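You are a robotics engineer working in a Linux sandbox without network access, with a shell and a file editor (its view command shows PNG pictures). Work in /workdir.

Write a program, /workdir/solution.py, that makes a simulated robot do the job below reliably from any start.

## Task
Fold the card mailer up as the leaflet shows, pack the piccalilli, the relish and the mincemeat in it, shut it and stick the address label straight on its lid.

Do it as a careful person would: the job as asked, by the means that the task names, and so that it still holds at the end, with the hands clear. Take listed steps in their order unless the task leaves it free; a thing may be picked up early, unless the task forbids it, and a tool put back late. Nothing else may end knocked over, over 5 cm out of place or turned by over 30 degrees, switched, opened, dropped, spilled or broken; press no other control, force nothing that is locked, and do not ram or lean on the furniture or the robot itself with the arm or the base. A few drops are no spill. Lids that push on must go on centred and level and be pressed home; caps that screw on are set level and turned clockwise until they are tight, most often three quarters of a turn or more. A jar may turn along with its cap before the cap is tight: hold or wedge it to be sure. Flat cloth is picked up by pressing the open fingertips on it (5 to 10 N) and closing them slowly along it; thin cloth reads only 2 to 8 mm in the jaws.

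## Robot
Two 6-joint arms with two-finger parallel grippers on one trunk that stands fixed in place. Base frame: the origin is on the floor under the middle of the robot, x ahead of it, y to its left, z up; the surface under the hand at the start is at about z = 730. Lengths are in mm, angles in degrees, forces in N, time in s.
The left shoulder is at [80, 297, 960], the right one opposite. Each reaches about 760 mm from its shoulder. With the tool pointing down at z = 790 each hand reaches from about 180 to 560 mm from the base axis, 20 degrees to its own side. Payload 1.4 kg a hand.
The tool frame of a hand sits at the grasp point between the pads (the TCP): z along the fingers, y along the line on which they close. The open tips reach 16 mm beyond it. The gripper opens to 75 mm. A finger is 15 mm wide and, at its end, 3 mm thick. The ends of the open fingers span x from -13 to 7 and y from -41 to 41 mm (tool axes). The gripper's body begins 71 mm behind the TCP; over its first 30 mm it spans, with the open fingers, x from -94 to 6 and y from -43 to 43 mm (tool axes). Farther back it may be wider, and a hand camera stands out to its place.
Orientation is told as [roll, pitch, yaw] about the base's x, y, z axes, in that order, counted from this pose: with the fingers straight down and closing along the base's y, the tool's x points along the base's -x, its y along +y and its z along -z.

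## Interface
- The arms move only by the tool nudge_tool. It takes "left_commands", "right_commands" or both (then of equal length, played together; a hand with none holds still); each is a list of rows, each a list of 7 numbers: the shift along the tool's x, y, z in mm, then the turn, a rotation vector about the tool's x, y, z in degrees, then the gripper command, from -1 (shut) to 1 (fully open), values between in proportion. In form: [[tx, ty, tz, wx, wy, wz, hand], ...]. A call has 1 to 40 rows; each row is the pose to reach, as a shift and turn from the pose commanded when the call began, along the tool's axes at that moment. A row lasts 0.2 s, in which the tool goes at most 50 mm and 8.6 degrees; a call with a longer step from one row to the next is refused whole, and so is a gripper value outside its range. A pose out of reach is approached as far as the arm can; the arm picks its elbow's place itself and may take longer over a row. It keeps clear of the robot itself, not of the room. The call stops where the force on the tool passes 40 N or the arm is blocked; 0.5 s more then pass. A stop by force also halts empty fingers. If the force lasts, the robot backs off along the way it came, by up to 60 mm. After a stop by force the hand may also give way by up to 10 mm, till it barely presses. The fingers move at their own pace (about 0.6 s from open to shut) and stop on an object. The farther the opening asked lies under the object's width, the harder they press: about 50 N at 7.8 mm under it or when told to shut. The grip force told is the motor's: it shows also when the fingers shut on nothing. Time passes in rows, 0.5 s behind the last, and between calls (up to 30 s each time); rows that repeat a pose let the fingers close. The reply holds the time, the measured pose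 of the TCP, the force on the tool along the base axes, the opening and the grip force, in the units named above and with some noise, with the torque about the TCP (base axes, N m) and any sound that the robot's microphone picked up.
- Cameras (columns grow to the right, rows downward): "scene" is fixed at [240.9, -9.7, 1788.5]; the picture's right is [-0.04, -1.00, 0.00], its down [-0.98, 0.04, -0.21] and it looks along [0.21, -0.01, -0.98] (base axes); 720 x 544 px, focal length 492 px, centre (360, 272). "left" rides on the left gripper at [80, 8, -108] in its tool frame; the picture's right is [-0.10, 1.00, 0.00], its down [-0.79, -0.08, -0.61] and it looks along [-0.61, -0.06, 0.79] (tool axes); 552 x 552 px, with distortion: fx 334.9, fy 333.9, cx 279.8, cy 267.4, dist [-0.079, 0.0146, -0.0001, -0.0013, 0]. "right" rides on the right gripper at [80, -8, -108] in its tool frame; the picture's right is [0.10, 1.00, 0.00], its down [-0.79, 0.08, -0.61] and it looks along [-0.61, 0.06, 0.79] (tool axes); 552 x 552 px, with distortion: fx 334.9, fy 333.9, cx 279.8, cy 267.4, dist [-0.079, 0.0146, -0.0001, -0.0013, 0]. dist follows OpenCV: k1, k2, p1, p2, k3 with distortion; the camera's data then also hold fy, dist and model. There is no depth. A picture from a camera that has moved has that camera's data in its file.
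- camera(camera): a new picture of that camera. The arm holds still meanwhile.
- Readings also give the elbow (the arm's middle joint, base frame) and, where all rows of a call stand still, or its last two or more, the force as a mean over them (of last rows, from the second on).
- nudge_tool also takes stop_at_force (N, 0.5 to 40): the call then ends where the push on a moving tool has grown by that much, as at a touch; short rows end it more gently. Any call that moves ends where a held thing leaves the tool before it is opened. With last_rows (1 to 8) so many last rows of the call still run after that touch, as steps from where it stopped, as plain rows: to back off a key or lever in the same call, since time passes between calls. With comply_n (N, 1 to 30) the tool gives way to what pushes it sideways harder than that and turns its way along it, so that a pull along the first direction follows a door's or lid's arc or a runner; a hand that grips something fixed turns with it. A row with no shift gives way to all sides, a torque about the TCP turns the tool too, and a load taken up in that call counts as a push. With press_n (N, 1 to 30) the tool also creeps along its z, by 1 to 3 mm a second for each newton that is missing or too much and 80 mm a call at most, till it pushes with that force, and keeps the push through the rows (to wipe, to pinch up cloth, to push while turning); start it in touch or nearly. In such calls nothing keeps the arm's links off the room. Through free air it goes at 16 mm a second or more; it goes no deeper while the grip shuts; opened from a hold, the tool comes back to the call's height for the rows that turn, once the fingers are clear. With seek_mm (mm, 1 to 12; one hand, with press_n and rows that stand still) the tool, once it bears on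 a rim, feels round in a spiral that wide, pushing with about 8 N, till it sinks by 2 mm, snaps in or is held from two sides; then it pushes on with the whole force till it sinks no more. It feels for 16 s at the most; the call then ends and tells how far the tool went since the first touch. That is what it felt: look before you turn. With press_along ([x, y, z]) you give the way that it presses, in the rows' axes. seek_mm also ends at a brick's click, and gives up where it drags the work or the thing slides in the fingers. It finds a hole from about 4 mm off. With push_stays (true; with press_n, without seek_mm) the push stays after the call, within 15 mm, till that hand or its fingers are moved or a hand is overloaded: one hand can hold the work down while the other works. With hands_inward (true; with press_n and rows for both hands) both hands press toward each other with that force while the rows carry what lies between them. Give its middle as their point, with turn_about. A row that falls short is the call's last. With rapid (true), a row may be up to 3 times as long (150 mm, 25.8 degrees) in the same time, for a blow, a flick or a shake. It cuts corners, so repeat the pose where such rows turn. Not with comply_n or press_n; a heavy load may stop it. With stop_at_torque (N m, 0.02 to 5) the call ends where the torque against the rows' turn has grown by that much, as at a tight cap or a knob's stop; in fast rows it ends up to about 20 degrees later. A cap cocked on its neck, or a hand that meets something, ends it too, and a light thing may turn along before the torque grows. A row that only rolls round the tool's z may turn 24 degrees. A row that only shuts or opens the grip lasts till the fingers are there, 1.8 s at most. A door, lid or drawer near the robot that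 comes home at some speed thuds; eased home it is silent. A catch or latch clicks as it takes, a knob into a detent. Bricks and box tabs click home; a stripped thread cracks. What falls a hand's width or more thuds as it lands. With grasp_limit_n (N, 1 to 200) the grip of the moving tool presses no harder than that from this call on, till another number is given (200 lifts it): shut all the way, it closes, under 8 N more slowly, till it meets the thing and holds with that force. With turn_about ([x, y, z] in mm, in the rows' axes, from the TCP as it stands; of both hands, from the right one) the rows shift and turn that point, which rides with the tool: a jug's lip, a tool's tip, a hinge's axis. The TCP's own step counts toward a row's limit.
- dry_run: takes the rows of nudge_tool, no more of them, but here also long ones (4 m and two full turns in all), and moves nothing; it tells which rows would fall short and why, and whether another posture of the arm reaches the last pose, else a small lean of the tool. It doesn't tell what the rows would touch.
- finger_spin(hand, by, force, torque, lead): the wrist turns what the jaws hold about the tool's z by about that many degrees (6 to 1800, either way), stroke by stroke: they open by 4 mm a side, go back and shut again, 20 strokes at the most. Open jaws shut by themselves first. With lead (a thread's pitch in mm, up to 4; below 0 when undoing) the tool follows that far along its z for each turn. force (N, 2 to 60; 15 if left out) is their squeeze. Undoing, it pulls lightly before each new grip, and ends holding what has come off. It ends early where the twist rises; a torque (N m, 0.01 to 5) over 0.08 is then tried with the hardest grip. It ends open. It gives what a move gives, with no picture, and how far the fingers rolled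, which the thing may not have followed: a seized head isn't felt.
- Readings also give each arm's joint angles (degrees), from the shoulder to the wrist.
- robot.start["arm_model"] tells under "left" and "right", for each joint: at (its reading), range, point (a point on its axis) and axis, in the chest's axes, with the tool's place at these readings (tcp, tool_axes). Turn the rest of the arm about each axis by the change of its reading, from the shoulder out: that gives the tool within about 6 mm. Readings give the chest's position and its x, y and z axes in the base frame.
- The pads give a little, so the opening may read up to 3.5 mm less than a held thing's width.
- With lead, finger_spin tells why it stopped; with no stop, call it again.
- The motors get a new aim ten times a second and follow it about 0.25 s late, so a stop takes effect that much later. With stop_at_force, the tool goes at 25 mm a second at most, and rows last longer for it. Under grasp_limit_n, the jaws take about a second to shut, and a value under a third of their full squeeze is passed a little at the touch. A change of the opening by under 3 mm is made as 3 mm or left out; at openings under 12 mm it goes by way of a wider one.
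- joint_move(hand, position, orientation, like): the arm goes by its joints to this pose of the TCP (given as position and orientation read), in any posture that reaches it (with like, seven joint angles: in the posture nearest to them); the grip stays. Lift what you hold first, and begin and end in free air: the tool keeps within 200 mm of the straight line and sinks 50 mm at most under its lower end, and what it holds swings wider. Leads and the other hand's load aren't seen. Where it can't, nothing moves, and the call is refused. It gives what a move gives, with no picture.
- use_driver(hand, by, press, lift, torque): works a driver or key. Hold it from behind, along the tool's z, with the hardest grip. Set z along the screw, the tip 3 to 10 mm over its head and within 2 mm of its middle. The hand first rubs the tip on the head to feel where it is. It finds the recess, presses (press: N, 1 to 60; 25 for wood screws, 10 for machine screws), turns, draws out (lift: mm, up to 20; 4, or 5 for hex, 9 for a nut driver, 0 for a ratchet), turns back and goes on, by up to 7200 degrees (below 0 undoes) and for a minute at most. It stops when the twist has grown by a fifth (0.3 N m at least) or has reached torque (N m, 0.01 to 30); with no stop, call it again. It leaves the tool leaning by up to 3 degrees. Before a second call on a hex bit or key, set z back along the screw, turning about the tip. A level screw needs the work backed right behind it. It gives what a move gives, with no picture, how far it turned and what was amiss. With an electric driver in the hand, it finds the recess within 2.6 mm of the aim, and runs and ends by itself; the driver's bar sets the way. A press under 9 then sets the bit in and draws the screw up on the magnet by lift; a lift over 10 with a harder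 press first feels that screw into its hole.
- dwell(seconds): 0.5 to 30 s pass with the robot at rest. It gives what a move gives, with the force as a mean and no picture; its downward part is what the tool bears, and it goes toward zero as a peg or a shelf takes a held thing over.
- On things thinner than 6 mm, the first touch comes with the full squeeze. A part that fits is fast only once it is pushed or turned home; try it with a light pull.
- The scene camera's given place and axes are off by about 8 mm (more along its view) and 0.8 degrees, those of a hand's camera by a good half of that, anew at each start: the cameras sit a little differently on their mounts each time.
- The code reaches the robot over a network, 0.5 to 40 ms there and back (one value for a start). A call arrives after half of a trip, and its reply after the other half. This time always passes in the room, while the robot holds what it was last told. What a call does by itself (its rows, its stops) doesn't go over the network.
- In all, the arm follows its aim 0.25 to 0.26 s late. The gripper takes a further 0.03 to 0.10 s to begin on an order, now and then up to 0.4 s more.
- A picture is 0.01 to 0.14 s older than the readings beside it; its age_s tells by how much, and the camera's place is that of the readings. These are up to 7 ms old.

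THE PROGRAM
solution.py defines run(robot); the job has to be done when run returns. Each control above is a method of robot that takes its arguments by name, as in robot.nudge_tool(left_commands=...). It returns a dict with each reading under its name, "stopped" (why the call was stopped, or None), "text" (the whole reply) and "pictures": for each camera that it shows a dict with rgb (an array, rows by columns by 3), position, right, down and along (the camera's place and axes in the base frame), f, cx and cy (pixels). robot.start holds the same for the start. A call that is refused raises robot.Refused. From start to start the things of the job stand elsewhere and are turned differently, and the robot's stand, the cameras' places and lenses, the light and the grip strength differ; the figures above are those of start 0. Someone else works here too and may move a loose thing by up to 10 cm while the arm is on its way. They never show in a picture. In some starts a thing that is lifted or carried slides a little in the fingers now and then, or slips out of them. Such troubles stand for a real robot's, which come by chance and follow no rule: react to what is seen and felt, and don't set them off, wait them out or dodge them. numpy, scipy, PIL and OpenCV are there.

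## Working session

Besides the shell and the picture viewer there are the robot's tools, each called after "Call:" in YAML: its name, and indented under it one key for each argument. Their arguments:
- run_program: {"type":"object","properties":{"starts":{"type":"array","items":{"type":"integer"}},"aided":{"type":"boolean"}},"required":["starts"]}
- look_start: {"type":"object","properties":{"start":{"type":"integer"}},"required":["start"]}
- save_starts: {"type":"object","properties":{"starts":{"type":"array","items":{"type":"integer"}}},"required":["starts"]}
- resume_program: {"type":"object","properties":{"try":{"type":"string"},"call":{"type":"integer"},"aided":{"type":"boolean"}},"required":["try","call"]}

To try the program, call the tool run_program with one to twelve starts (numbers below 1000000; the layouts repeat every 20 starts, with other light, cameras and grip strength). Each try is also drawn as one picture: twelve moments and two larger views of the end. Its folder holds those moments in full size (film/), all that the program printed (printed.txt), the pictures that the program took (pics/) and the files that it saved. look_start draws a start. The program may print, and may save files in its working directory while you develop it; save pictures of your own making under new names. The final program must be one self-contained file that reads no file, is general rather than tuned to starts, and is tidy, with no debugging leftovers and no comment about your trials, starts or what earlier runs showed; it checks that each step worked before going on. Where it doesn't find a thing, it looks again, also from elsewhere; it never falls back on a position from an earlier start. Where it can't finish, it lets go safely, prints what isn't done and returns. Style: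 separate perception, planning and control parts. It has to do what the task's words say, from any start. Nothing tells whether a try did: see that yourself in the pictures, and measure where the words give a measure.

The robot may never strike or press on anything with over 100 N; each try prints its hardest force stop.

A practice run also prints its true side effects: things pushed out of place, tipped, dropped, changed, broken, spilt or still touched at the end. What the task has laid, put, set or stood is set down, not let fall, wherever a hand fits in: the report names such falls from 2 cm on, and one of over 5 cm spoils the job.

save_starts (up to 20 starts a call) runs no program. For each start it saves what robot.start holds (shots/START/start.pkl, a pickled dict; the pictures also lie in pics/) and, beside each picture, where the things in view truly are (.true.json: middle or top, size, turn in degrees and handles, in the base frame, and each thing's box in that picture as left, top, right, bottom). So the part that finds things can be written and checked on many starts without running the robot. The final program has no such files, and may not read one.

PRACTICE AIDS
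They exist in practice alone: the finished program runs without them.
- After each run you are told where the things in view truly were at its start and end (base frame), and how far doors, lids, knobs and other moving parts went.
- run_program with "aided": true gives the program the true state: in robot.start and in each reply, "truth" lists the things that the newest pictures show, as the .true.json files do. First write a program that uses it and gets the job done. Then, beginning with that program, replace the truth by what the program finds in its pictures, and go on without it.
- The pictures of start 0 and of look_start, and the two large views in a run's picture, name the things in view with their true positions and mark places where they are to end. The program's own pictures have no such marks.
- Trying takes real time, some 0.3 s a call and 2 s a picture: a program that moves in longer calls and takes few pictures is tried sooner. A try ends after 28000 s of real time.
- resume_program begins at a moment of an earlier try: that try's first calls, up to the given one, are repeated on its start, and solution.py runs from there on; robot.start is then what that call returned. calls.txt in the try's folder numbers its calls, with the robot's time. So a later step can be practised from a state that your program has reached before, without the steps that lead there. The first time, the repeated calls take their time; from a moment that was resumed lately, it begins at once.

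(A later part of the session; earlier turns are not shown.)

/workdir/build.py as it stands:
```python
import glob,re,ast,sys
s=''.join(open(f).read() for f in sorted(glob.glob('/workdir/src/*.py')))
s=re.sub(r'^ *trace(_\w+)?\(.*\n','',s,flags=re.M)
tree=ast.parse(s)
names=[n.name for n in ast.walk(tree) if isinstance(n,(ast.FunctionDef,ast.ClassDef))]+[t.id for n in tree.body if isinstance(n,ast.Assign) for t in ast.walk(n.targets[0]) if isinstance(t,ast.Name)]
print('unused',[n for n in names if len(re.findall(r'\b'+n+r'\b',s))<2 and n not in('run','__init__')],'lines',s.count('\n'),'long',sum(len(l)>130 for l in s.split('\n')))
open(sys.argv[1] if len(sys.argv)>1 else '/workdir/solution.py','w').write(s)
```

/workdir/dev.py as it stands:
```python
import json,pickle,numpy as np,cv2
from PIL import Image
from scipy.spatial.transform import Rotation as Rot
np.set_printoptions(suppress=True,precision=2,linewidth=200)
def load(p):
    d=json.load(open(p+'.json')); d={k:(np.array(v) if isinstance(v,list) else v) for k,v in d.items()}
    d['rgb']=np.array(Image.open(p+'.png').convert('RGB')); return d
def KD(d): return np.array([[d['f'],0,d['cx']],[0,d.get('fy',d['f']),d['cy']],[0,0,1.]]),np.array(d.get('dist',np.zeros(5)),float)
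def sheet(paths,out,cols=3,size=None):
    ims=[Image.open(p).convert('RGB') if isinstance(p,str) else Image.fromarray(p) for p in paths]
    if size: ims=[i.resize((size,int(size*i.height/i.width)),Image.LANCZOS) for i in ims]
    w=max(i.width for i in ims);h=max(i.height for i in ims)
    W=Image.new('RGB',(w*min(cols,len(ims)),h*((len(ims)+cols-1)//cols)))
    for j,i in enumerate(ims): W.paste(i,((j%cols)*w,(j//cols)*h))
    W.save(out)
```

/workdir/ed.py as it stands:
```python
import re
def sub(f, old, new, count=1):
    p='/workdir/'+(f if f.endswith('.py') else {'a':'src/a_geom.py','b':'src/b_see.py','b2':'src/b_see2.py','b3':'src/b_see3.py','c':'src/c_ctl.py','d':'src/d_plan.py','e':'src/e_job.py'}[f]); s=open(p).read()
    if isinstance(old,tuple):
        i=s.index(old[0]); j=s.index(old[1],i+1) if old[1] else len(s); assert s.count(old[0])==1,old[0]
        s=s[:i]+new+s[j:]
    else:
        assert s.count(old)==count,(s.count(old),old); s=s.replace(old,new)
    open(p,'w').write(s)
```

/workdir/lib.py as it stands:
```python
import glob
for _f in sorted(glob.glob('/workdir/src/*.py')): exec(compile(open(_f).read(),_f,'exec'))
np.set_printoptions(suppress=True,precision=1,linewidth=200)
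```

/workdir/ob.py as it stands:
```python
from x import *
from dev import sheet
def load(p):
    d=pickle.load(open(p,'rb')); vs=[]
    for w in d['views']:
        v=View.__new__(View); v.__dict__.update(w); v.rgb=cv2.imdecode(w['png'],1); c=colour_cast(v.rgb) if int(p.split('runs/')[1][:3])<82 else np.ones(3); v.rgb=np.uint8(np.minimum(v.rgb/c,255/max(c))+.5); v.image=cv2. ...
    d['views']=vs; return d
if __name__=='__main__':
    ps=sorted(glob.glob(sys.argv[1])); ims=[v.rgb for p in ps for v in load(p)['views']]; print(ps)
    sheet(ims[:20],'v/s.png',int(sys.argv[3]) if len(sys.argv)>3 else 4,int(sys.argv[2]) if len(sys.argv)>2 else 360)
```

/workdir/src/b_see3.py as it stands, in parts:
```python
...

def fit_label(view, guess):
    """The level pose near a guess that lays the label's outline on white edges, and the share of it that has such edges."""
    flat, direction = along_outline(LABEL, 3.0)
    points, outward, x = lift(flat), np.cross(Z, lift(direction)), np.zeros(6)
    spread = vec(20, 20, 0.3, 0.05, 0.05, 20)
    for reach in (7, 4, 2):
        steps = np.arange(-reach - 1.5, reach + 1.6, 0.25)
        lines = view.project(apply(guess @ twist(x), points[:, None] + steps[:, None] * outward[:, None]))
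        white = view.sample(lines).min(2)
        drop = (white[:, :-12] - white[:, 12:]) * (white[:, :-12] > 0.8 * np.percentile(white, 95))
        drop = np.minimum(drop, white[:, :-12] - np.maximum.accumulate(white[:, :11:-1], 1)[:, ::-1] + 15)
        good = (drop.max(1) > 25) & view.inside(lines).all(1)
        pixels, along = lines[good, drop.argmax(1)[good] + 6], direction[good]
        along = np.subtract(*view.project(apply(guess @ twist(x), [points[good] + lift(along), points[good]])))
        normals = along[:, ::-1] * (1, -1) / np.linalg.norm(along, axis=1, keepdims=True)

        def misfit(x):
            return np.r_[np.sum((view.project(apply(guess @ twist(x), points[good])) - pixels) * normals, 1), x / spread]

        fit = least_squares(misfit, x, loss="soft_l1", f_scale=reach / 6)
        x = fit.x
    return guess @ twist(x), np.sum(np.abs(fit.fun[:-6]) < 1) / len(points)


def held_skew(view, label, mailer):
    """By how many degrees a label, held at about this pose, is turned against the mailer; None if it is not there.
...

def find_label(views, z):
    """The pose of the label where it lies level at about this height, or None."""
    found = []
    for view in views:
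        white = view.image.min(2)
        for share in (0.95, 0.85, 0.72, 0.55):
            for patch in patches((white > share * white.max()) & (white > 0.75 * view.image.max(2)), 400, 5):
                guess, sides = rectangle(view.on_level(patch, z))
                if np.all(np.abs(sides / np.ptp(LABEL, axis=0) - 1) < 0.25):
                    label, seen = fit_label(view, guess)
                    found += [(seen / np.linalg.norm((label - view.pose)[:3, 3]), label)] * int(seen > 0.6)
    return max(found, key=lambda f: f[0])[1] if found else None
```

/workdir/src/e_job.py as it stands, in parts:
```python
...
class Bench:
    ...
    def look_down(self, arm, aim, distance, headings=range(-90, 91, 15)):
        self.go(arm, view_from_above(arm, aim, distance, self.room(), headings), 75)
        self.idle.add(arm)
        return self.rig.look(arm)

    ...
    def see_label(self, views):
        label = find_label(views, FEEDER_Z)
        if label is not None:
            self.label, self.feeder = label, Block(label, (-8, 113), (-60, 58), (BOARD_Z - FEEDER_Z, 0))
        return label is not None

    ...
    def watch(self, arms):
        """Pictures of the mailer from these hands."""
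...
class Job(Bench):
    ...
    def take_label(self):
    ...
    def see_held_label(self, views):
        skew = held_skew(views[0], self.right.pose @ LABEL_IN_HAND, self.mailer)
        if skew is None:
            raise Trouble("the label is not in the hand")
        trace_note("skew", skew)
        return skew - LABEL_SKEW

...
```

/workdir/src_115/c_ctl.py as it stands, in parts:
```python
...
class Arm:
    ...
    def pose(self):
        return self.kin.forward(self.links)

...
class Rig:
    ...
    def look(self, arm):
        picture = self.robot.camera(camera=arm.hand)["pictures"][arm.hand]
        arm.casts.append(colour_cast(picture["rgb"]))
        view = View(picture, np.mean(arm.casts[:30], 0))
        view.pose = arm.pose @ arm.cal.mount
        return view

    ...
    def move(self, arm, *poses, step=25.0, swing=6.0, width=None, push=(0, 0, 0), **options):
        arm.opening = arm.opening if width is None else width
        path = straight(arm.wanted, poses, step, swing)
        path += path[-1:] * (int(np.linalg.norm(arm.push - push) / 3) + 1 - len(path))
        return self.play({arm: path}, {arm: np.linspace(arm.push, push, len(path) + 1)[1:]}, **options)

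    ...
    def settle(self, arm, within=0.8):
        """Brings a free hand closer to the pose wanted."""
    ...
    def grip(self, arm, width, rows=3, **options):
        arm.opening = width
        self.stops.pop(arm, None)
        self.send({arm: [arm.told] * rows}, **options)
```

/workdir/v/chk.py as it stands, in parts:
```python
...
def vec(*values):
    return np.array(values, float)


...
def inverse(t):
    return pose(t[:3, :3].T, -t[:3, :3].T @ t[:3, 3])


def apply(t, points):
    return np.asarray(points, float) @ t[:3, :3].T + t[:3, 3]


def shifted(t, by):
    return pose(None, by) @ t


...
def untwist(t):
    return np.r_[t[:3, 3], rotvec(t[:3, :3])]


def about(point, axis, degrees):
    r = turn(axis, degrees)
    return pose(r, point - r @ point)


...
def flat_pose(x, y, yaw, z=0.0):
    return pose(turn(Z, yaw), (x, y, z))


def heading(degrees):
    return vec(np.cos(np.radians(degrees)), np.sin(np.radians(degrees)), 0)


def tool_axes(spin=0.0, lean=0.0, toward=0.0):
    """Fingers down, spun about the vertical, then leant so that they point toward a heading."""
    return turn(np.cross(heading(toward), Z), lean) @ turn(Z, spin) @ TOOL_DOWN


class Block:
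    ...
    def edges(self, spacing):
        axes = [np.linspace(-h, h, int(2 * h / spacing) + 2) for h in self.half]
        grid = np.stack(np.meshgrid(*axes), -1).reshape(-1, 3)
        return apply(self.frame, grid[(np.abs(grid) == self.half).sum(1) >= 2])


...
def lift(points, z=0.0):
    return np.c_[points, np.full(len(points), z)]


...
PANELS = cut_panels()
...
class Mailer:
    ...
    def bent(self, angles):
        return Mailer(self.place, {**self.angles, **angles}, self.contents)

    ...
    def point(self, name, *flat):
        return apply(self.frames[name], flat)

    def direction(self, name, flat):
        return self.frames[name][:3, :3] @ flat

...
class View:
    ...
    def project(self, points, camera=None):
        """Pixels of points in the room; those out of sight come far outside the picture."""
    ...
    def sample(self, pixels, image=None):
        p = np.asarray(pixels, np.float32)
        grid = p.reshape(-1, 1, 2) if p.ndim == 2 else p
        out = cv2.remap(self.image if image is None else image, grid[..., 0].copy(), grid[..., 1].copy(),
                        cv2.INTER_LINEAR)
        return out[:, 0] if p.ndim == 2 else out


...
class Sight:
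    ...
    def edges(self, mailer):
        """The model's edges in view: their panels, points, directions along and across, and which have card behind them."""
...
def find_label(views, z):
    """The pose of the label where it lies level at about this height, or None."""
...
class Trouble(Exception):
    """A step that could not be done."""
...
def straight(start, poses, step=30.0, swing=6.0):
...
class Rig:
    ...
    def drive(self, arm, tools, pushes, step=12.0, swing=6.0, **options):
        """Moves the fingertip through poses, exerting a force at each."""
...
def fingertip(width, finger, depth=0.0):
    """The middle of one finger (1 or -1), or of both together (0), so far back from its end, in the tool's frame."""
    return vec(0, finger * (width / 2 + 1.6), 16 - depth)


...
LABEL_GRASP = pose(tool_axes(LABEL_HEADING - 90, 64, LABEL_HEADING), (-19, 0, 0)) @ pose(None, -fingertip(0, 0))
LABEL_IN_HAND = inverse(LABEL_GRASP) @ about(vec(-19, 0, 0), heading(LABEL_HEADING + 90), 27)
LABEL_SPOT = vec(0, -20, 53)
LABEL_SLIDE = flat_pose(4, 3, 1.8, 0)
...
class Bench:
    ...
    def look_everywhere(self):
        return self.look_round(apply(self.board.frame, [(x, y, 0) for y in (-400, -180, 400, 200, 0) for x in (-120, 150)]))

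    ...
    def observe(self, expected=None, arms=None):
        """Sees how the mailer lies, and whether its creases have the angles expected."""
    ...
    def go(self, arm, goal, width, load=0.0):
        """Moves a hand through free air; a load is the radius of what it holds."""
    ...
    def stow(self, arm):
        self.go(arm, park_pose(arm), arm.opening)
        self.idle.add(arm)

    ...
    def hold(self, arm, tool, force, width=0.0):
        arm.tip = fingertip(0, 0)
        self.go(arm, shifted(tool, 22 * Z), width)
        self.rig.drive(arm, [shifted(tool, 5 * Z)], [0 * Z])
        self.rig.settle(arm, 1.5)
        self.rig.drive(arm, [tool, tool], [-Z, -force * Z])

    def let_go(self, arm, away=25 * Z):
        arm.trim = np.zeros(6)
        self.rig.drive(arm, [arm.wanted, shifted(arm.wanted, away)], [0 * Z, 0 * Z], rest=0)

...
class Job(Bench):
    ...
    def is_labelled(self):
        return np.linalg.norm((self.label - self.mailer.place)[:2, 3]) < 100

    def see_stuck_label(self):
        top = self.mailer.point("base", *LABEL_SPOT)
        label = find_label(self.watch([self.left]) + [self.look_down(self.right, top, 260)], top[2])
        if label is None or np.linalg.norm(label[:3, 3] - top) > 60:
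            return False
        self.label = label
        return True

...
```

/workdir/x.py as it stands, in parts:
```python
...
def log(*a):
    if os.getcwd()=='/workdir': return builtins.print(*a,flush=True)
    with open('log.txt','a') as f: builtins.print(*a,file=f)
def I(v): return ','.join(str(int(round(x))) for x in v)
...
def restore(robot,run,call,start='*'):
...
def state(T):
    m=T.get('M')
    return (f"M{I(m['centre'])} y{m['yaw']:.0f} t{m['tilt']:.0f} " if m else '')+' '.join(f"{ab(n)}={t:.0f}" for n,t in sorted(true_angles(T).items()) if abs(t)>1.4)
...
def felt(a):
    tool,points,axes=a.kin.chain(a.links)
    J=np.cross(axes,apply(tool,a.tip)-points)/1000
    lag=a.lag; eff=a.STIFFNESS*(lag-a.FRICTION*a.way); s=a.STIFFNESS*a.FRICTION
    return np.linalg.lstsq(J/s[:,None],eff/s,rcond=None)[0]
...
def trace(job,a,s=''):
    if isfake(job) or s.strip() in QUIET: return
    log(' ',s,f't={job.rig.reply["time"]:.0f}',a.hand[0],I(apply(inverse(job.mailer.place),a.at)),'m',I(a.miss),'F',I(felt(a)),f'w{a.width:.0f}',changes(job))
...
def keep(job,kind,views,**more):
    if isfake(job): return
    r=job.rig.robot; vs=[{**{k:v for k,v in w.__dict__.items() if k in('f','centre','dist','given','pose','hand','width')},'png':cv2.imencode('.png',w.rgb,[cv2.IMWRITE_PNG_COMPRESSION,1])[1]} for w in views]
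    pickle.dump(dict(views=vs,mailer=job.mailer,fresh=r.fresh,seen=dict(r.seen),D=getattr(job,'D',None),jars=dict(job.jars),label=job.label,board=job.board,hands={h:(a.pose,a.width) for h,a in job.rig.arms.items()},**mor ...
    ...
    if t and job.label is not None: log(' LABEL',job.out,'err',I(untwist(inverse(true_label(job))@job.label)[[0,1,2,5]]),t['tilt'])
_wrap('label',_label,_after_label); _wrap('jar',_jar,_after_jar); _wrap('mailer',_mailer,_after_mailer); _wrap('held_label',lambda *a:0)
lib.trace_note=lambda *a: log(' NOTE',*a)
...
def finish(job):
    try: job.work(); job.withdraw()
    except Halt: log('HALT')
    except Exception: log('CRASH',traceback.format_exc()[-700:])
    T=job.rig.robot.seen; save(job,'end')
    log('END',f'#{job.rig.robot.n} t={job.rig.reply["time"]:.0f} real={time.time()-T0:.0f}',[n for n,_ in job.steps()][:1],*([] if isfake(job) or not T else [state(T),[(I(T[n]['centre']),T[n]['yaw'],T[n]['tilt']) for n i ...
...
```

View /workdir/v/s.png

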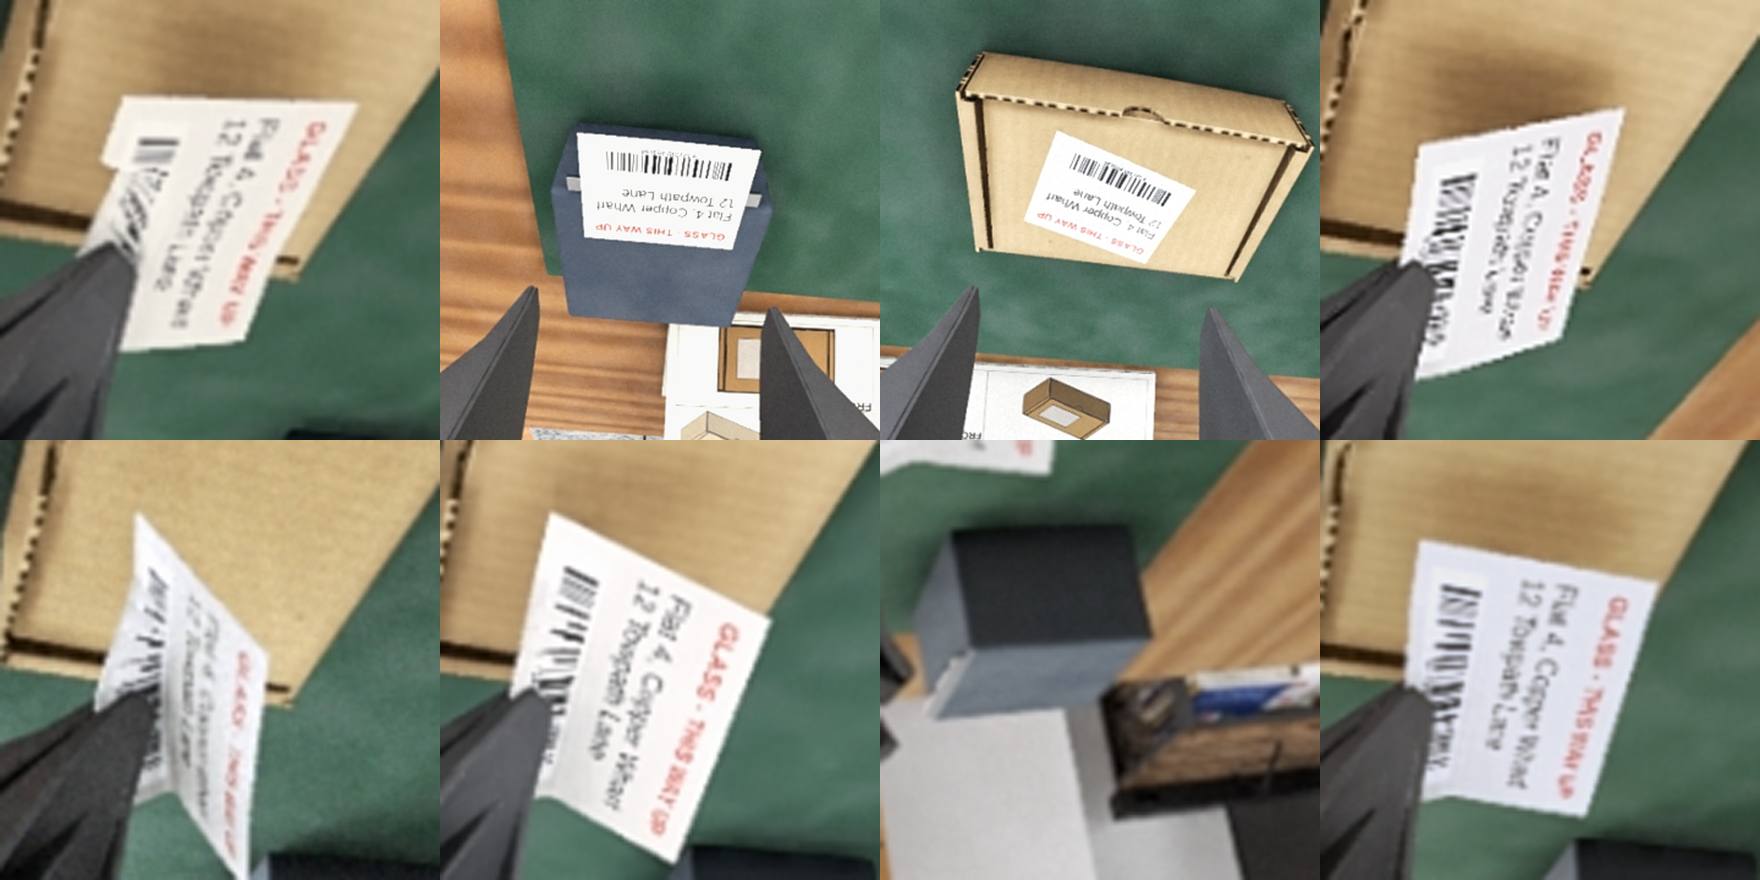

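```bash
cd /workdir && cat dev_resume.py; sed -n '/^def finish/,$p' x.py | cut -c1-250 | head -14; sed -n '/    def look(self/,/^$/p' src/c_ctl.py; cat > solution.py <<'E'
import sys; sys.path.insert(0,'/workdir')
from x import *
def run(robot):
    self=restore(robot,116,589,'340')
    rig, arm, helper, mailer = self.rig, self.right, self.left, self.mailer
    def show(s):
        v=rig.look(helper); t=rig.robot.fresh.get('address label'); keep(self,'lay',[v])
        log(s,rig.robot.n,t and (I(t['centre']),t['yaw'],t['tilt'],t.get('foot_top_z')),'M',state(rig.robot.fresh)[:20],'m',I(arm.miss),'F',I(felt(arm)))
    laid = mailer.place @ pose(None, LABEL_SPOT) @ inverse(LABEL_SLIDE) @ LABEL_GRASP
    self.see_label([self.look_down(arm, self.label[:3, 3], 230)])
    self.take_label()
    self.go(arm, shifted(laid, 50 * Z), 0, 40)
    rig.settle(arm)
    for _ in range(2):
        skew = self.see_held_label(self.watch([helper]))
        if abs(skew) < 1.2:
            break
        laid = about(mailer.point("base", *LABEL_SPOT), Z, -skew) @ laid
        rig.move(arm, shifted(laid, 50 * Z))
    show('50')
    for h in (30,20,12,5):
        rig.move(arm, shifted(laid, h * Z), step=4); show(str(h))
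    laid2 = about(mailer.point("base", *LABEL_SPOT), Z, 12) @ laid
    rig.move(arm, shifted(laid2, 5 * Z), step=2); show('turned')
    for h in (25,50):
        rig.move(arm, shifted(laid2, h * Z), step=4); show('up'+str(h))
    rig.move(arm, shifted(laid2, 5 * Z), step=4); show('down')
    rig.grip(arm, 8); show('open')
E
```

```text
import sys; sys.path.insert(0,'/workdir')
from x import *
def run(robot):
    HALT.update({'open the lid again','stick the label on',('shut the lid',2)})
    t=robot.start['time']
    for d in glob.glob('/workdir/runs/102_*'):
        for c,u in re.findall(r'STEP .* #(\d+) t=(\d+)',open(d+'/log.txt').read()):
            if abs(int(u)-t)<1.5:
                job=pickle.load(open(f'{d}/at{c}.pkl','rb'))[0]
                if np.abs(np.array(job.rig.reply['left_position'])-robot.start['left_position']).max()<1: return finish(restore(robot,102,int(c),d.split('start')[1]))
    print('no match')
def finish(job):
    try: job.work(); job.withdraw()
    except Halt: log('HALT')
    except Exception: log('CRASH',traceback.format_exc()[-700:])
    T=job.rig.robot.seen; save(job,'end')
    log('END',f'#{job.rig.robot.n} t={job.rig.reply["time"]:.0f} real={time.time()-T0:.0f}',[n for n,_ in job.steps()][:1],*([] if isfake(job) or not T else [state(T),[(I(T[n]['centre']),T[n]['yaw'],T[n]['tilt']) for n in JARS+('address label',)]]))
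def why(job,a,t,turns=None,n=6):
    turns=ANY_WAY if turns is None else turns
    c=t.liking(turns) if t.liking else np.zeros(len(turns)); ok=np.isfinite(c); tools=touching(turns,t)[ok]
    q=a.kin.solve(tools); sl=a.cal.slack(q); room=Room([t.mailer],job.things()); cloud=room.cloud; f,r=margins(a,tools,t.width,room)
    print(t.point,'liked',ok.sum(),'reach',(sl>4).sum(),'room',((sl>4)&(r>-8)).sum())
    for i in np.argsort(-np.minimum(2*(sl-4),r+8))[:n]:
        T=tools[i:i+1]; b=a.kin.forearm(T)
        print('  ',describe(tools[i]),'slack',round(sl[i]),q[i].round(0),'fing',round(f[i]),'rest',round(r[i]),'plat',round(platform_gap(tools[i],t.width)),'platball',round((PLATFORM.distance(b)-Kinematics.RADII).min()),'body',hand_gaps(T,t.width,clo
    def look(self, arm):
        picture = self.robot.camera(camera=arm.hand)["pictures"][arm.hand]
        arm.casts.append(colour_cast(picture["rgb"]))
        view = View(picture, np.mean(arm.casts[:30], 0))
        view.pose = arm.pose @ arm.cal.mount
        return view
```

Call:
resume_program:
  try: "116_start340"
  call: 589
  aided: true

```text
start 340: the program ran to its end; ended at 1306 s after 32 calls; force stops 0; side effects: jp label is still touched; picture: runs/117_start340/film.png
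truly, at the start (base frame, mm): card mailer middle [388.0, 18.0, 740.0], turned -90.0 degrees; piccalilli middle [343.0, 281.0, 758.0], turned -60.0 degrees; card mailer inside top [392.0, 18.0, 742.0], turned -90.0 degrees; relish middle [478.0, 359.0, 758.0], turned -90.0 degrees; mincemeat middle [662.0, 334.0, 755.0], turned 23.0 degrees; address label middle [506.0, -316.0, 814.0], turned -90.0 degrees; card mailer left inner wall middle [387.0, 195.0, 740.0], turned to -0.0 degrees (shut 90.0, open 0.0); card mailer left wall top middle [387.0, 166.0, 740.0], turned to -0.0 degrees (shut 90.0, open 0.0); card mailer left front ear middle [311.0, 127.0, 740.0], turned to -0.0 degrees (shut 90.0, open 0.0); card mailer left outer wall middle [388.0, 136.0, 740.0], turned to 0.0 degrees (shut 90.0, open 0.0); card mailer left back ear middle [464.0, 128.0, 740.0], turned to 0.0 degrees (shut 90.0, open 0.0); card mailer front wall middle [311.0, 18.0, 740.0], turned to 0.0 degrees (shut 90.0, open 0.0); label feeder middle [558.0, -316.0, 776.0], turned -90.0 degrees; card mailer right inner wall middle [389.0, -158.0, 740.0], turned to -0.0 degrees (shut 90.0, open 0.0); card mailer left lid wing middle [543.0, 118.0, 740.0], turned to 0.0 degrees (shut 90.0, open 0.0); parcel project board middle [455.0, 19.0, 734.0], turned -90.0 degrees
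truly, at the end (base frame, mm): card mailer middle [382.0, 41.0, 740.0], turned -92.0 degrees; address label middle [380.0, 24.0, 802.0], turned -76.0 degrees; card mailer lid middle [383.0, 41.0, 791.0], turned to 91.4 degrees (shut 90.0, open 0.0); card mailer right wall top middle [380.0, -47.0, 794.0], turned to 84.0 degrees (shut 90.0, open 0.0); card mailer tuck flap middle [333.0, 42.0, 766.0], turned to 88.1 degrees (shut 90.0, open 0.0); card mailer front wall middle [330.0, 42.0, 767.0], turned to 89.3 degrees (shut 90.0, open 0.0); card mailer right front ear middle [350.0, -46.0, 766.0], turned to 89.4 degrees (shut 90.0, open 0.0); card mailer right inner wall middle [380.0, -43.0, 769.0], turned to 95.2 degrees (shut 90.0, open 0.0); card mailer right outer wall middle [380.0, -50.0, 767.0], turned to 89.5 degrees (shut 90.0, open 0.0); card mailer back wall middle [433.0, 39.0, 767.0], turned to 91.1 degrees (shut 90.0, open 0.0); card mailer left lid wing middle [385.0, 119.0, 772.0], turned to 93.7 degrees (shut 90.0, open 0.0); parcel project board middle [456.0, 18.0, 734.0], turned -90.0 degrees; card mailer left wall top middle [384.0, 128.0, 793.0], turned to 91.4 degrees (shut 90.0, open 0.0); card mailer left inner wall middle [384.0, 125.0, 768.0], turned to 87.8 degrees (shut 90.0, open 0.0); card mailer left outer wall middle [385.0, 132.0, 767.0], turned to 89.5 degrees (shut 90.0, open 0.0); label feeder middle [559.0, -316.0, 776.0], turned -89.0 degrees
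truly, parts that move: card mailer left inner wall turns from 90 (shut) to 0 (open) degrees: -0 at the start, -0 to 110.4 on the way, 87.8 at the end; card mailer left wall top turns from 90 (shut) to 0 (open) degrees: -0 at the start, -0.3 to 99.3 on the way, 91.4 at the end; card mailer left front ear turns from 90 (shut) to 0 (open) degrees: -0 at the start, -2.2 to 160.4 on the way, 89.4 at the end; card mailer left outer wall turns from 90 (shut) to 0 (open) degrees: 0 at the start, -2.5 to 90.5 on the way, 89.5 at the end; card mailer left back ear turns from 90 (shut) to 0 (open) degrees: 0 at the start, -42 to 158.7 on the way, 89.4 at the end; card mailer front wall turns from 90 (shut) to 0 (open) degrees: 0 at the start, 0 to 135.5 on the way, 89.3 at the end; card mailer right inner wall turns from 90 (shut) to 0 (open) degrees: -0 at the start, -0 to 108.5 on the way, 95.2 at the end; card mailer left lid wing turns from 90 (shut) to 0 (open) degrees: 0 at the start, 0 to 161.8 on the way, 93.7 at the end
```

```bash
cd /workdir && cut -c1-200 runs/117_*/log.txt; cat > lay2.py <<'E'
from ob import *
ims=[]
for p in sorted(glob.glob(f'runs/{sys.argv[1]}_*/lay*.pkl')):
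    d=load(p); v=d['views'][0]; x,y=v.project(d['mailer'].point('base',0,-20,70)).astype(int)
    ims.append(cv2.resize(v.rgb[max(y-75,0):y+75,max(x-75,0):x+75],(400,400),interpolation=cv2.INTER_CUBIC))
sheet(ims[-10:],'v/s.png',5,300)
E
python lay2.py 117
```

```text
 LABEL True err -1,0,2,1 0
  at t=1276 r 119,-356,81 m 5,-2,3 F 0,0,0 w44 M382,41,740 y-92 t0 bw=91 fw=89 lbe=89 lfe=89 lin=88 llw=94 low=90 lwt=92 lid=92 tf=88
  got t=1281 r 104,-353,116 m -4,0,-7 F 0,0,0 w0 
 NOTE skew 0.932961726720293
50 603 ('370,28,850', -89.0, 58, [812.0, 888.0]) M M382,41,740 y-92 t0  m 0,0,0 F 1,1,-1
30 605 ('370,29,831', -89.0, 60, [793.0, 869.0]) M M382,41,740 y-92 t0  m 2,0,1 F 0,0,0
20 607 ('369,30,826', -89.0, 61, [791.0, 860.0]) M M382,41,740 y-92 t0  m 2,1,1 F 0,-1,1
12 609 ('367,30,822', -89.0, 61, [791.0, 852.0]) M M382,41,740 y-92 t0  m 2,2,2 F -1,-1,1
5 611 ('365,29,818', -89.0, 61, [791.0, 845.0]) M M382,41,740 y-92 t0  m 2,2,2 F -1,-2,1
turned 613 ('365,25,817', -78.0, 59, [791.0, 843.0]) M M382,41,740 y-92 t0  m 2,1,0 F -1,-1,0
up25 615 ('365,23,826', -77.0, 62, [791.0, 861.0]) M M382,41,740 y-92 t0  m -1,-2,-2 F 0,0,-1
up50 617 ('368,24,848', -77.0, 63, [809.0, 888.0]) M M382,41,740 y-92 t0  m 0,-1,-1 F 0,0,-1
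down 619 ('366,25,818', -77.0, 61, [791.0, 845.0]) M M382,41,740 y-92 t0  m 3,1,2 F 0,0,0
open 621 ('380,24,802', -76.0, 11, [793.0, 812.0]) M M382,41,740 y-92 t0  m 3,1,2 F -1,-1,0
```

View /workdir/v/s.png

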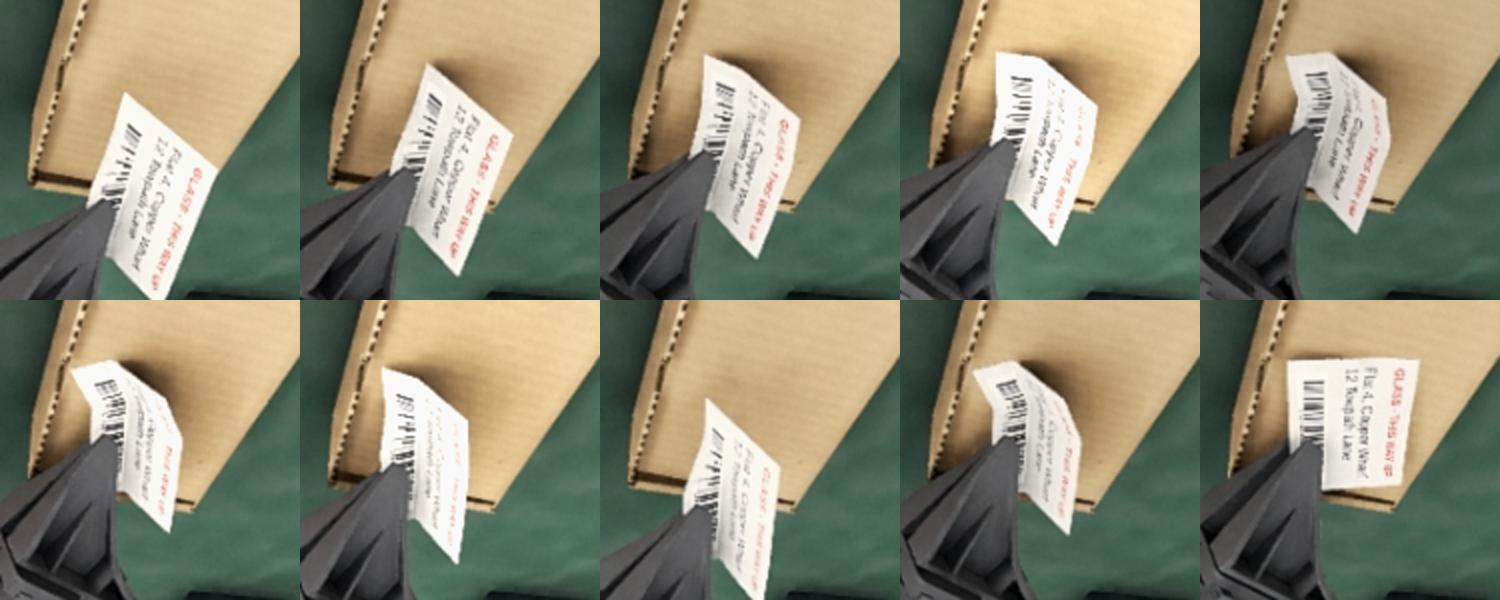

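```bash
cd /workdir && python - <<'E'
s=open('solution.py').read()
s=s[:s.index("    for _ in range(2):")]+'''    self.watch([helper]); show('50')
    def turned(a): return shifted(about(mailer.point("base", *LABEL_SPOT), Z, a) @ laid, 5*Z)
    rig.move(arm, turned(0), step=4); rig.grip(arm, 8); show('open 0')
    rig.move(arm, turned(10), step=2); show('turn open 10')
    rig.move(arm, turned(0), step=2); show('turn open 0')
    for a in (10,0,-10,0):
        rig.grip(arm,0); rig.move(arm, turned(a), step=2); rig.grip(arm,8); show(f'regrip {a}')
'''
open('solution.py','w').write(s)
E
```

```text
(no output)
```

Call:
resume_program:
  try: "116_start340"
  call: 589
  aided: true

```text
start 340: the program ran to its end; ended at 1318 s after 40 calls; force stops 0; side effects: jp label is still touched; picture: runs/118_start340/film.png
truly, at the start (base frame, mm): card mailer middle [388.0, 18.0, 740.0], turned -90.0 degrees; piccalilli middle [343.0, 281.0, 758.0], turned -60.0 degrees; card mailer inside top [392.0, 18.0, 742.0], turned -90.0 degrees; relish middle [478.0, 359.0, 758.0], turned -90.0 degrees; mincemeat middle [662.0, 334.0, 755.0], turned 23.0 degrees; address label middle [506.0, -316.0, 814.0], turned -90.0 degrees; card mailer left inner wall middle [387.0, 195.0, 740.0], turned to -0.0 degrees (shut 90.0, open 0.0); card mailer left wall top middle [387.0, 166.0, 740.0], turned to -0.0 degrees (shut 90.0, open 0.0); card mailer left front ear middle [311.0, 127.0, 740.0], turned to -0.0 degrees (shut 90.0, open 0.0); card mailer left outer wall middle [388.0, 136.0, 740.0], turned to 0.0 degrees (shut 90.0, open 0.0); card mailer left back ear middle [464.0, 128.0, 740.0], turned to 0.0 degrees (shut 90.0, open 0.0); card mailer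 front wall middle [311.0, 18.0, 740.0], turned to 0.0 degrees (shut 90.0, open 0.0); label feeder middle [558.0, -316.0, 776.0], turned -90.0 degrees; card mailer right inner wall middle [389.0, -158.0, 740.0], turned to -0.0 degrees (shut 90.0, open 0.0); card mailer left lid wing middle [543.0, 118.0, 740.0], turned to 0.0 degrees (shut 90.0, open 0.0); parcel project board middle [455.0, 19.0, 734.0], turned -90.0 degrees
truly, at the end (base frame, mm): card mailer middle [382.0, 41.0, 740.0], turned -92.0 degrees; address label middle [387.0, 22.0, 802.0], turned -90.0 degrees; card mailer lid middle [383.0, 41.0, 791.0], turned to 91.5 degrees (shut 90.0, open 0.0); card mailer tuck flap middle [333.0, 42.0, 766.0], turned to 88.0 degrees (shut 90.0, open 0.0); card mailer front wall middle [330.0, 42.0, 767.0], turned to 89.4 degrees (shut 90.0, open 0.0); card mailer right wall top middle [379.0, -47.0, 794.0], turned to 84.0 degrees (shut 90.0, open 0.0); card mailer right front ear middle [350.0, -46.0, 766.0], turned to 89.4 degrees (shut 90.0, open 0.0); card mailer right inner wall middle [380.0, -43.0, 769.0], turned to 95.2 degrees (shut 90.0, open 0.0); card mailer right outer wall middle [379.0, -50.0, 767.0], turned to 89.5 degrees (shut 90.0, open 0.0); card mailer back wall middle [433.0, 39.0, 767.0], turned to 91.0 degrees (shut 90.0, open 0.0); card mailer left lid wing middle [385.0, 119.0, 772.0], turned to 93.7 degrees (shut 90.0, open 0.0); card mailer left wall top middle [385.0, 129.0, 793.0], turned to 91.4 degrees (shut 90.0, open 0.0); card mailer left inner wall middle [385.0, 125.0, 768.0], turned to 87.8 degrees (shut 90.0, open 0.0); parcel project board middle [456.0, 18.0, 734.0], turned -90.0 degrees; card mailer left outer wall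 middle [385.0, 132.0, 767.0], turned to 89.5 degrees (shut 90.0, open 0.0); label feeder middle [560.0, -316.0, 776.0], turned -89.0 degrees
truly, parts that move: card mailer left inner wall turns from 90 (shut) to 0 (open) degrees: -0 at the start, -0 to 87.8 on the way, 87.8 at the end; card mailer left wall top turns from 90 (shut) to 0 (open) degrees: -0 at the start, -0 to 91.5 on the way, 91.4 at the end; card mailer left front ear turns from 90 (shut) to 0 (open) degrees: -0 at the start, -0 to 89.4 on the way, 89.4 at the end; card mailer left outer wall turns from 90 (shut) to 0 (open) degrees: 0 at the start, 0 to 89.5 on the way, 89.5 at the end; card mailer left back ear turns from 90 (shut) to 0 (open) degrees: 0 at the start, 0 to 0 on the way, 0 at the end; card mailer front wall turns from 90 (shut) to 0 (open) degrees: 0 at the start, 0 to 89.4 on the way, 89.4 at the end; card mailer right inner wall turns from 90 (shut) to 0 (open) degrees: -0 at the start, -0 to 95.2 on the way, 95.2 at the end; card mailer left lid wing turns from 90 (shut) to 0 (open) degrees: 0 at the start, 0 to 93.7 on the way, 93.7 at the end
```

```bash
cd /workdir && cut -c1-200 runs/118_*/log.txt; python lay2.py 118
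```

```text
 LABEL True err -1,-1,2,0 0
  at t=1276 r 119,-358,81 m 6,-3,2 F 0,0,0 w44 bw=91 fw=89 llw=94 low=90 lwt=92 lid=92 rin=95 row=90 rwt=84 tf=88
  got t=1281 r 105,-354,117 m -3,1,-6 F -1,0,0 w0 
50 606 ('380,15,835', -89.0, 32, [809.0, 861.0]) M bw=91 fw=89 lin=88 l m 0,0,2 F 1,1,0
open 0 609 ('383,19,803', -90.0, 9, [793.0, 813.0]) M bw=91 fw=89 lin=88 l m 1,1,2 F -1,-1,1
turn open 10 611 ('383,20,802', -90.0, 13, [793.0, 811.0]) M bw=91 fw=89 lin=88 l m 3,0,0 F 0,0,0
turn open 0 613 ('383,19,800', -90.0, 9, [793.0, 808.0]) M bw=91 fw=89 lin=88 l m -1,-2,-1 F 2,3,-2
regrip 10 617 ('388,21,802', -83.0, 9, [793.0, 811.0]) M M381,41,740 y-92 t0  m 4,0,1 F 0,0,0
regrip 0 621 ('383,22,802', -87.0, 8, [794.0, 810.0]) M M382,41,740 y-92 t0  m 0,0,3 F 1,1,-1
regrip -10 625 ('384,23,802', -99.0, 6, [793.0, 811.0]) M bw=91 fw=89 lin=88 l m 0,1,1 F 0,0,0
regrip 0 629 ('387,22,802', -90.0, 5, [793.0, 811.0]) M bw=91 fw=89 lin=88 l m 4,1,3 F 0,0,0
```

View /workdir/v/s.png

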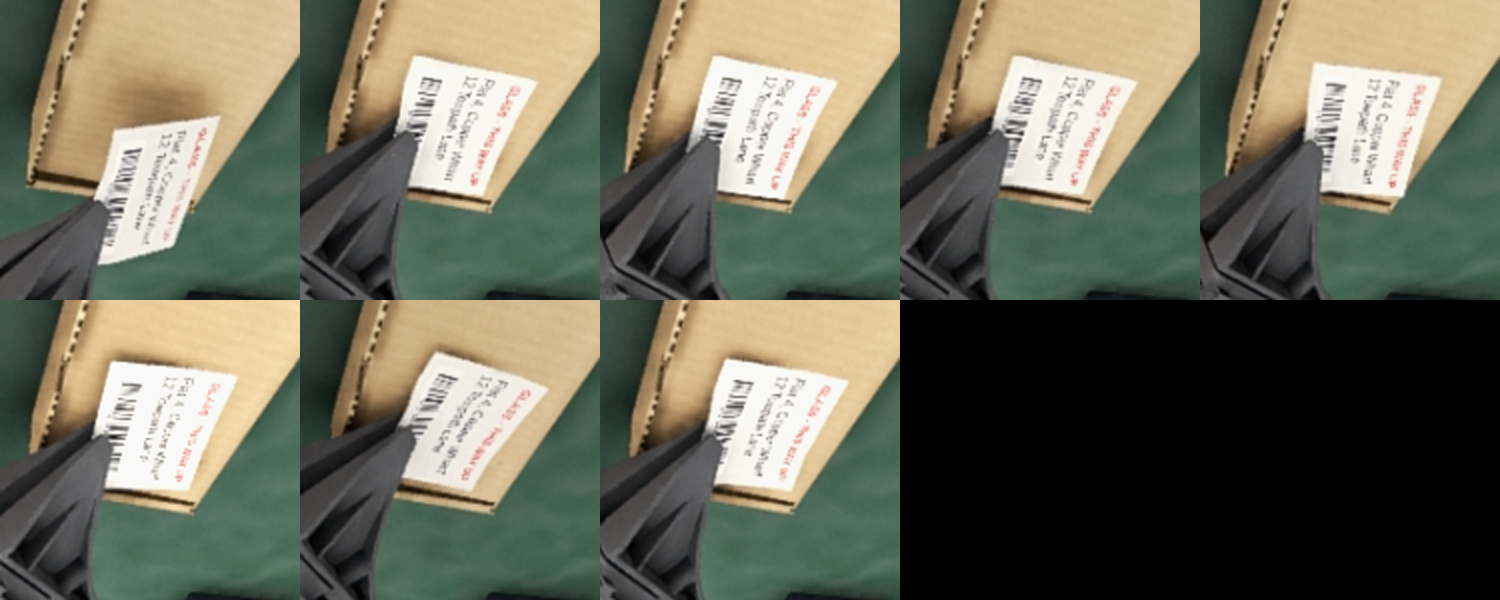

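```bash
cd /workdir && cat > t.py <<'E'
from ob import *
import inspect
src=open('src/b_see3.py').read()
src=src[src.index('def fit_label'):].replace('vec(20, 20, 0.3, 0.05, 0.05, 20)','SP').replace('seen > 0.6','seen > 0.3')
g=dict(vars(lib)); exec(src,g)
for p in sorted(glob.glob('runs/117_*/lay*.pkl'))[-1:]+sorted(glob.glob('runs/118_*/lay*.pkl'))[1:]:
    d=load(p); v=d['views'][0]; m=d['mailer']; t=d['fresh']['address label']
    out=[]
    for sp in (vec(20,20,.3,.05,.05,20),vec(20,20,2,2,2,20),vec(20,20,3,8,8,20)):
        g['SP']=sp; L=g['find_label']([v],m.place[2,3]+61); out.append(None if L is None else I(untwist(inverse(m.place)@L)[2:5])+f' {untwist(inverse(m.place)@L)[5]:.1f}')
    print(p[-8:-4],'true',t['yaw']+92,'edge',round(held_skew(v,m.place@pose(None,LABEL_SPOT+4*Z),m),1),out)
E
python t.py
```

```text
0621 true 16.0 edge 16.1 ['58,0,0 16.4', '60,-9,3 14.7', '60,-9,3 14.7']
0609 true 2.0 edge 4.8 ['61,0,0 2.1', '55,-9,0 1.1', '54,-9,0 1.1']
0611 true 2.0 edge 5.9 ['60,0,0 3.4', '58,-10,0 1.5', '57,-10,0 1.6']
0613 true 2.0 edge 4.8 ['61,0,0 2.5', '58,-8,0 1.1', '56,-8,-1 1.3']
0617 true 9.0 edge 10.4 ['58,0,0 9.7', '56,-9,-2 8.5', '55,-9,-2 8.6']
0621 true 5.0 edge 6.7 ['55,0,0 6.4', '61,-7,5 3.5', '61,-7,5 3.4']
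0625 true -7.0 edge -4.4 ['61,0,0 -7.1', '60,-4,4 -8.8', '59,-5,4 -8.7']
0629 true 2.0 edge 3.6 ['61,0,0 2.3', '58,-5,4 0.6', '58,-5,4 0.6']
```

```bash
cd /workdir && cat > t.py <<'E'
from ed import sub
sub('b3',('LABEL_SKEW = 1.4','    flat, direction = along'),'''

def fit_label(view, guess, give):
    """The pose near a level guess that lays the label's outline on white edges, and the share of it that has such edges."""
''')
sub('b3','spread = vec(20, 20, 0.3, 0.05, 0.05, 20)','spread = vec(20, 20, give + 0.25, give, give, 20)')
sub('b3',('def held_skew','def find_label'),'''def shows_label(view, label, mailer):
    """Whether something paler than the card is at about this pose."""
    colours = view.sample(view.project(apply(label, lift(np.mgrid[-10:30:4, -38:40:4].reshape(2, -1).T))))
    card = np.median(view.sample(view.project(apply(mailer.frames["lid"], PANELS["lid"].cloud))), 0)
    return np.mean(colours.min(1) > 0.75 * np.maximum(colours.max(1), card.max())) > 0.3


''')
sub('b3','''def find_label(views, z):
    """The pose of the label where it lies level at about this height, or None."""
    found = []
''','''def find_label(views, z, loose=False):
    """The pose of the label where it lies at about this height, or None. A loose one may be aslant and a little bent."""
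    found, (give, least) = [], (2, 0.4) if loose else (0.05, 0.6)
''')
sub('b3','fit_label(view, guess)\n','fit_label(view, guess, give)\n')
sub('b3','int(seen > 0.6)','int(seen > least)')
sub('e',('    def stick_label(self):','    def is_labelled'),'''    def lay_label(self):
        """Lets the label lie loosely on the lid and between the fingers, and turns it till it is straight."""
        rig, arm, mailer = self.rig, self.right, self.mailer
        spot = mailer.point("base", *LABEL_SPOT + 5 * Z)
        laid = pose(mailer.place[:3, :3], spot) @ inverse(LABEL_SLIDE) @ LABEL_GRASP
        self.go(arm, shifted(laid, 45 * Z), 0, 40)
        rig.settle(arm)
        if not shows_label(*self.watch([self.left]), arm.pose @ LABEL_IN_HAND, mailer):
            raise Trouble("the label is not in the hand")
        for attempt in range(4):
            if attempt:
                rig.grip(arm, 0)
            rig.move(arm, laid, step=4)
            rig.grip(arm, 8)
            skew = self.see_loose_label(self.watch([self.left]), spot[2] + 3)
            if abs(skew) < 2.8:
                return
            laid = about(spot, Z, -skew) @ laid

    def see_loose_label(self, views, z):
        """By how many degrees the label is turned against the mailer, as far as that can be seen."""
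        label = find_label(views, z, loose=True)
        trace_note("skew", None if label is None else untwist(inverse(self.mailer.place) @ label).round(1))
        return 0.0 if label is None else untwist(inverse(self.mailer.place) @ label)[5]

    def dab(self, arm, tools):
        for tool in tools:
            way = [arm.wanted, shifted(arm.wanted, 12 * Z), shifted(tool, 12 * Z), tool, tool]
            self.rig.drive(arm, way, [0 * Z] * 4 + [-10 * Z], rest=3)
            trace(self, arm, "dab")

    def stick_label(self):
        """One hand lays the label on the lid; the other presses it on, and holds it while the first draws out from under it."""
        arm, helper, mailer = self.right, self.left, self.mailer
        if self.tries["stick the label on"] > 1 and self.see_stuck_label():
            return
        if not (self.see_label([self.look_down(arm, self.label[:3, 3], 230)]) or self.see_label(self.look_everywhere())):
            raise Trouble("the label is not on its feeder")
        if self.is_labelled():
            return
        self.take_label()
        self.lay_label()
        self.hold(helper, *label_presses(mailer, (18, 25)), 8)
        self.dab(helper, label_presses(mailer, (18, 0), (18, -28), (18, 25)))
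        self.rig.move(arm, shifted(arm.wanted, mailer.direction("base", 6 * Z - 34 * heading(30))), step=3)
        self.stow(arm)
        self.dab(helper, label_presses(mailer, (0, 0), (-18, -28), (-18, 0), (-18, 28)))
        self.let_go(helper)
        self.observe()
        if not self.see_stuck_label():
            raise Trouble("the label is not on the lid")

''')
sub('e',('    def see_held_label','    # ------------------------------------------------------------------ the order'),'')
sub('d','LABEL_SLIDE = flat_pose(4, 3, 1.8, 0)\n','''LABEL_SLIDE = flat_pose(4, 3, 1.8, 0)


def label_presses(mailer, *spots):
    """The left hand's poses that press on these spots of the label."""
    axes = mailer.place[:3, :3] @ tool_axes(-70, 25, -70)
    return [pose(axes, apply(mailer.place, LABEL_SPOT + (x, y, 2)) - axes @ fingertip(0, 0)) for x, y in spots]
''')
E
python t.py; sed -i "s/_wrap('held_label'/_wrap('loose_label'/" x.py; python build.py v/chk.py; cat > solution.py <<'E'
import sys; sys.path.insert(0,'/workdir')
from x import *
def run(robot):
    lib.LABEL_SLIDE=flat_pose(4,3,14,0)
    finish(restore(robot,116,589,'340'))
E
```

```text
unused [] lines 2974 long 7
```

Call:
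resume_program:
  try: "116_start340"
  call: 589
  aided: true

```text
start 340: the program ran to its end; ended at 1386 s after 48 calls; force stops 0; side effects: none; picture: runs/119_start340/film.png
truly, at the start (base frame, mm): card mailer middle [388.0, 18.0, 740.0], turned -90.0 degrees; piccalilli middle [343.0, 281.0, 758.0], turned -60.0 degrees; card mailer inside top [392.0, 18.0, 742.0], turned -90.0 degrees; relish middle [478.0, 359.0, 758.0], turned -90.0 degrees; mincemeat middle [662.0, 334.0, 755.0], turned 23.0 degrees; address label middle [506.0, -316.0, 814.0], turned -90.0 degrees; card mailer left inner wall middle [387.0, 195.0, 740.0], turned to -0.0 degrees (shut 90.0, open 0.0); card mailer left wall top middle [387.0, 166.0, 740.0], turned to -0.0 degrees (shut 90.0, open 0.0); card mailer left front ear middle [311.0, 127.0, 740.0], turned to -0.0 degrees (shut 90.0, open 0.0); card mailer left outer wall middle [388.0, 136.0, 740.0], turned to 0.0 degrees (shut 90.0, open 0.0); card mailer left back ear middle [464.0, 128.0, 740.0], turned to 0.0 degrees (shut 90.0, open 0.0); card mailer front wall middle [311.0, 18.0, 740.0], turned to 0.0 degrees (shut 90.0, open 0.0); label feeder middle [558.0, -316.0, 776.0], turned -90.0 degrees; card mailer right inner wall middle [389.0, -158.0, 740.0], turned to -0.0 degrees (shut 90.0, open 0.0); card mailer left lid wing middle [543.0, 118.0, 740.0], turned to 0.0 degrees (shut 90.0, open 0.0); parcel project board middle [455.0, 19.0, 734.0], turned -90.0 degrees
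truly, at the end (base frame, mm): address label middle [379.0, 19.0, 793.0], turned -92.0 degrees; label feeder middle [559.0, -316.0, 776.0], turned -89.0 degrees; card mailer left wall top middle [384.0, 128.0, 793.0], turned to 91.4 degrees (shut 90.0, open 0.0); card mailer left outer wall middle [384.0, 131.0, 767.0], turned to 89.5 degrees (shut 90.0, open 0.0); card mailer left lid wing middle [385.0, 119.0, 772.0], turned to 93.7 degrees (shut 90.0, open 0.0)
truly, parts that move: card mailer left inner wall turns from 90 (shut) to 0 (open) degrees: -0 at the start, -0 to 87.8 on the way, 87.8 at the end; card mailer left wall top turns from 90 (shut) to 0 (open) degrees: -0 at the start, -0 to 91.5 on the way, 91.4 at the end; card mailer left front ear turns from 90 (shut) to 0 (open) degrees: -0 at the start, -0 to -0 on the way, -0 at the end; card mailer left outer wall turns from 90 (shut) to 0 (open) degrees: 0 at the start, 0 to 89.5 on the way, 89.5 at the end; card mailer left back ear turns from 90 (shut) to 0 (open) degrees: 0 at the start, 0 to 0 on the way, 0 at the end; card mailer front wall turns from 90 (shut) to 0 (open) degrees: 0 at the start, 0 to 89.3 on the way, 89.3 at the end; card mailer right inner wall turns from 90 (shut) to 0 (open) degrees: -0 at the start, -0 to 95.2 on the way, 95.2 at the end; card mailer left lid wing turns from 90 (shut) to 0 (open) degrees: 0 at the start, 0 to 93.7 on the way, 93.7 at the end
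```

```bash
cd /workdir && cut -c1-150 runs/119_*/log.txt
```

```text
STEP stick the label on #589 t=1261 real=0 cpu=1
 LABEL True err -1,-1,2,1 0
  at t=1276 r 120,-357,81 m 6,-3,3 F 0,0,0 w44 bw=91 fw=89 llw=94 low=90 lwt=92 lid=92 rin=95 row=90 rwt=84 tf=88
  got t=1281 r 105,-354,116 m -4,0,-7 F 0,0,0 w0 
 NOTE skew [ -0.8 -14.   60.3  -4.5   4.6  -7.4]
 NOTE skew [ -2.1 -20.8  56.5  -4.4   3.1  -1.3]
  hold t=1310 l 18,6,56 m 0,1,1 F 0,0,-9 w0 lin=88 lwt=91
  dab t=1314 l 18,-18,56 m 1,2,1 F 0,-1,-11 w0 
  dab t=1318 l 19,-48,56 m 1,0,1 F 0,0,-11 w0 
  dab t=1323 l 18,6,56 m 0,1,1 F 0,0,-11 w0 
  dab t=1340 l -1,-20,55 m -1,0,0 F 0,0,-10 w0 
  dab t=1344 l -20,-48,54 m -2,0,-1 F 0,0,-10 w0 
  dab t=1349 l -19,-19,54 m -1,1,-1 F 0,0,-10 w0 
  dab t=1353 l -20,11,54 m -2,3,-1 F 0,0,-11 w0 
 SEE #631 bw=91 fw=89 lin=88 llw=94 low=90 lwt=91 lid=92 rin=95 rlw=93 row=90 rwt=84 tf=88 381,41,-2 lid~85 tf~102 rwt~90 rin~90
 NOTE label [ -1.3 -21.1  52.9  -0.   -0.7  -0.4]
END #637 t=1386 real=191 [] M382,41,740 y-92 t0 bw=91 fw=89 lbe=89 lfe=89 lin=88 llw=94 low=90 lwt=91 lid=92 rbe=89 rfe=89 rin=95 rlw=93 row=90 rwt=84
```

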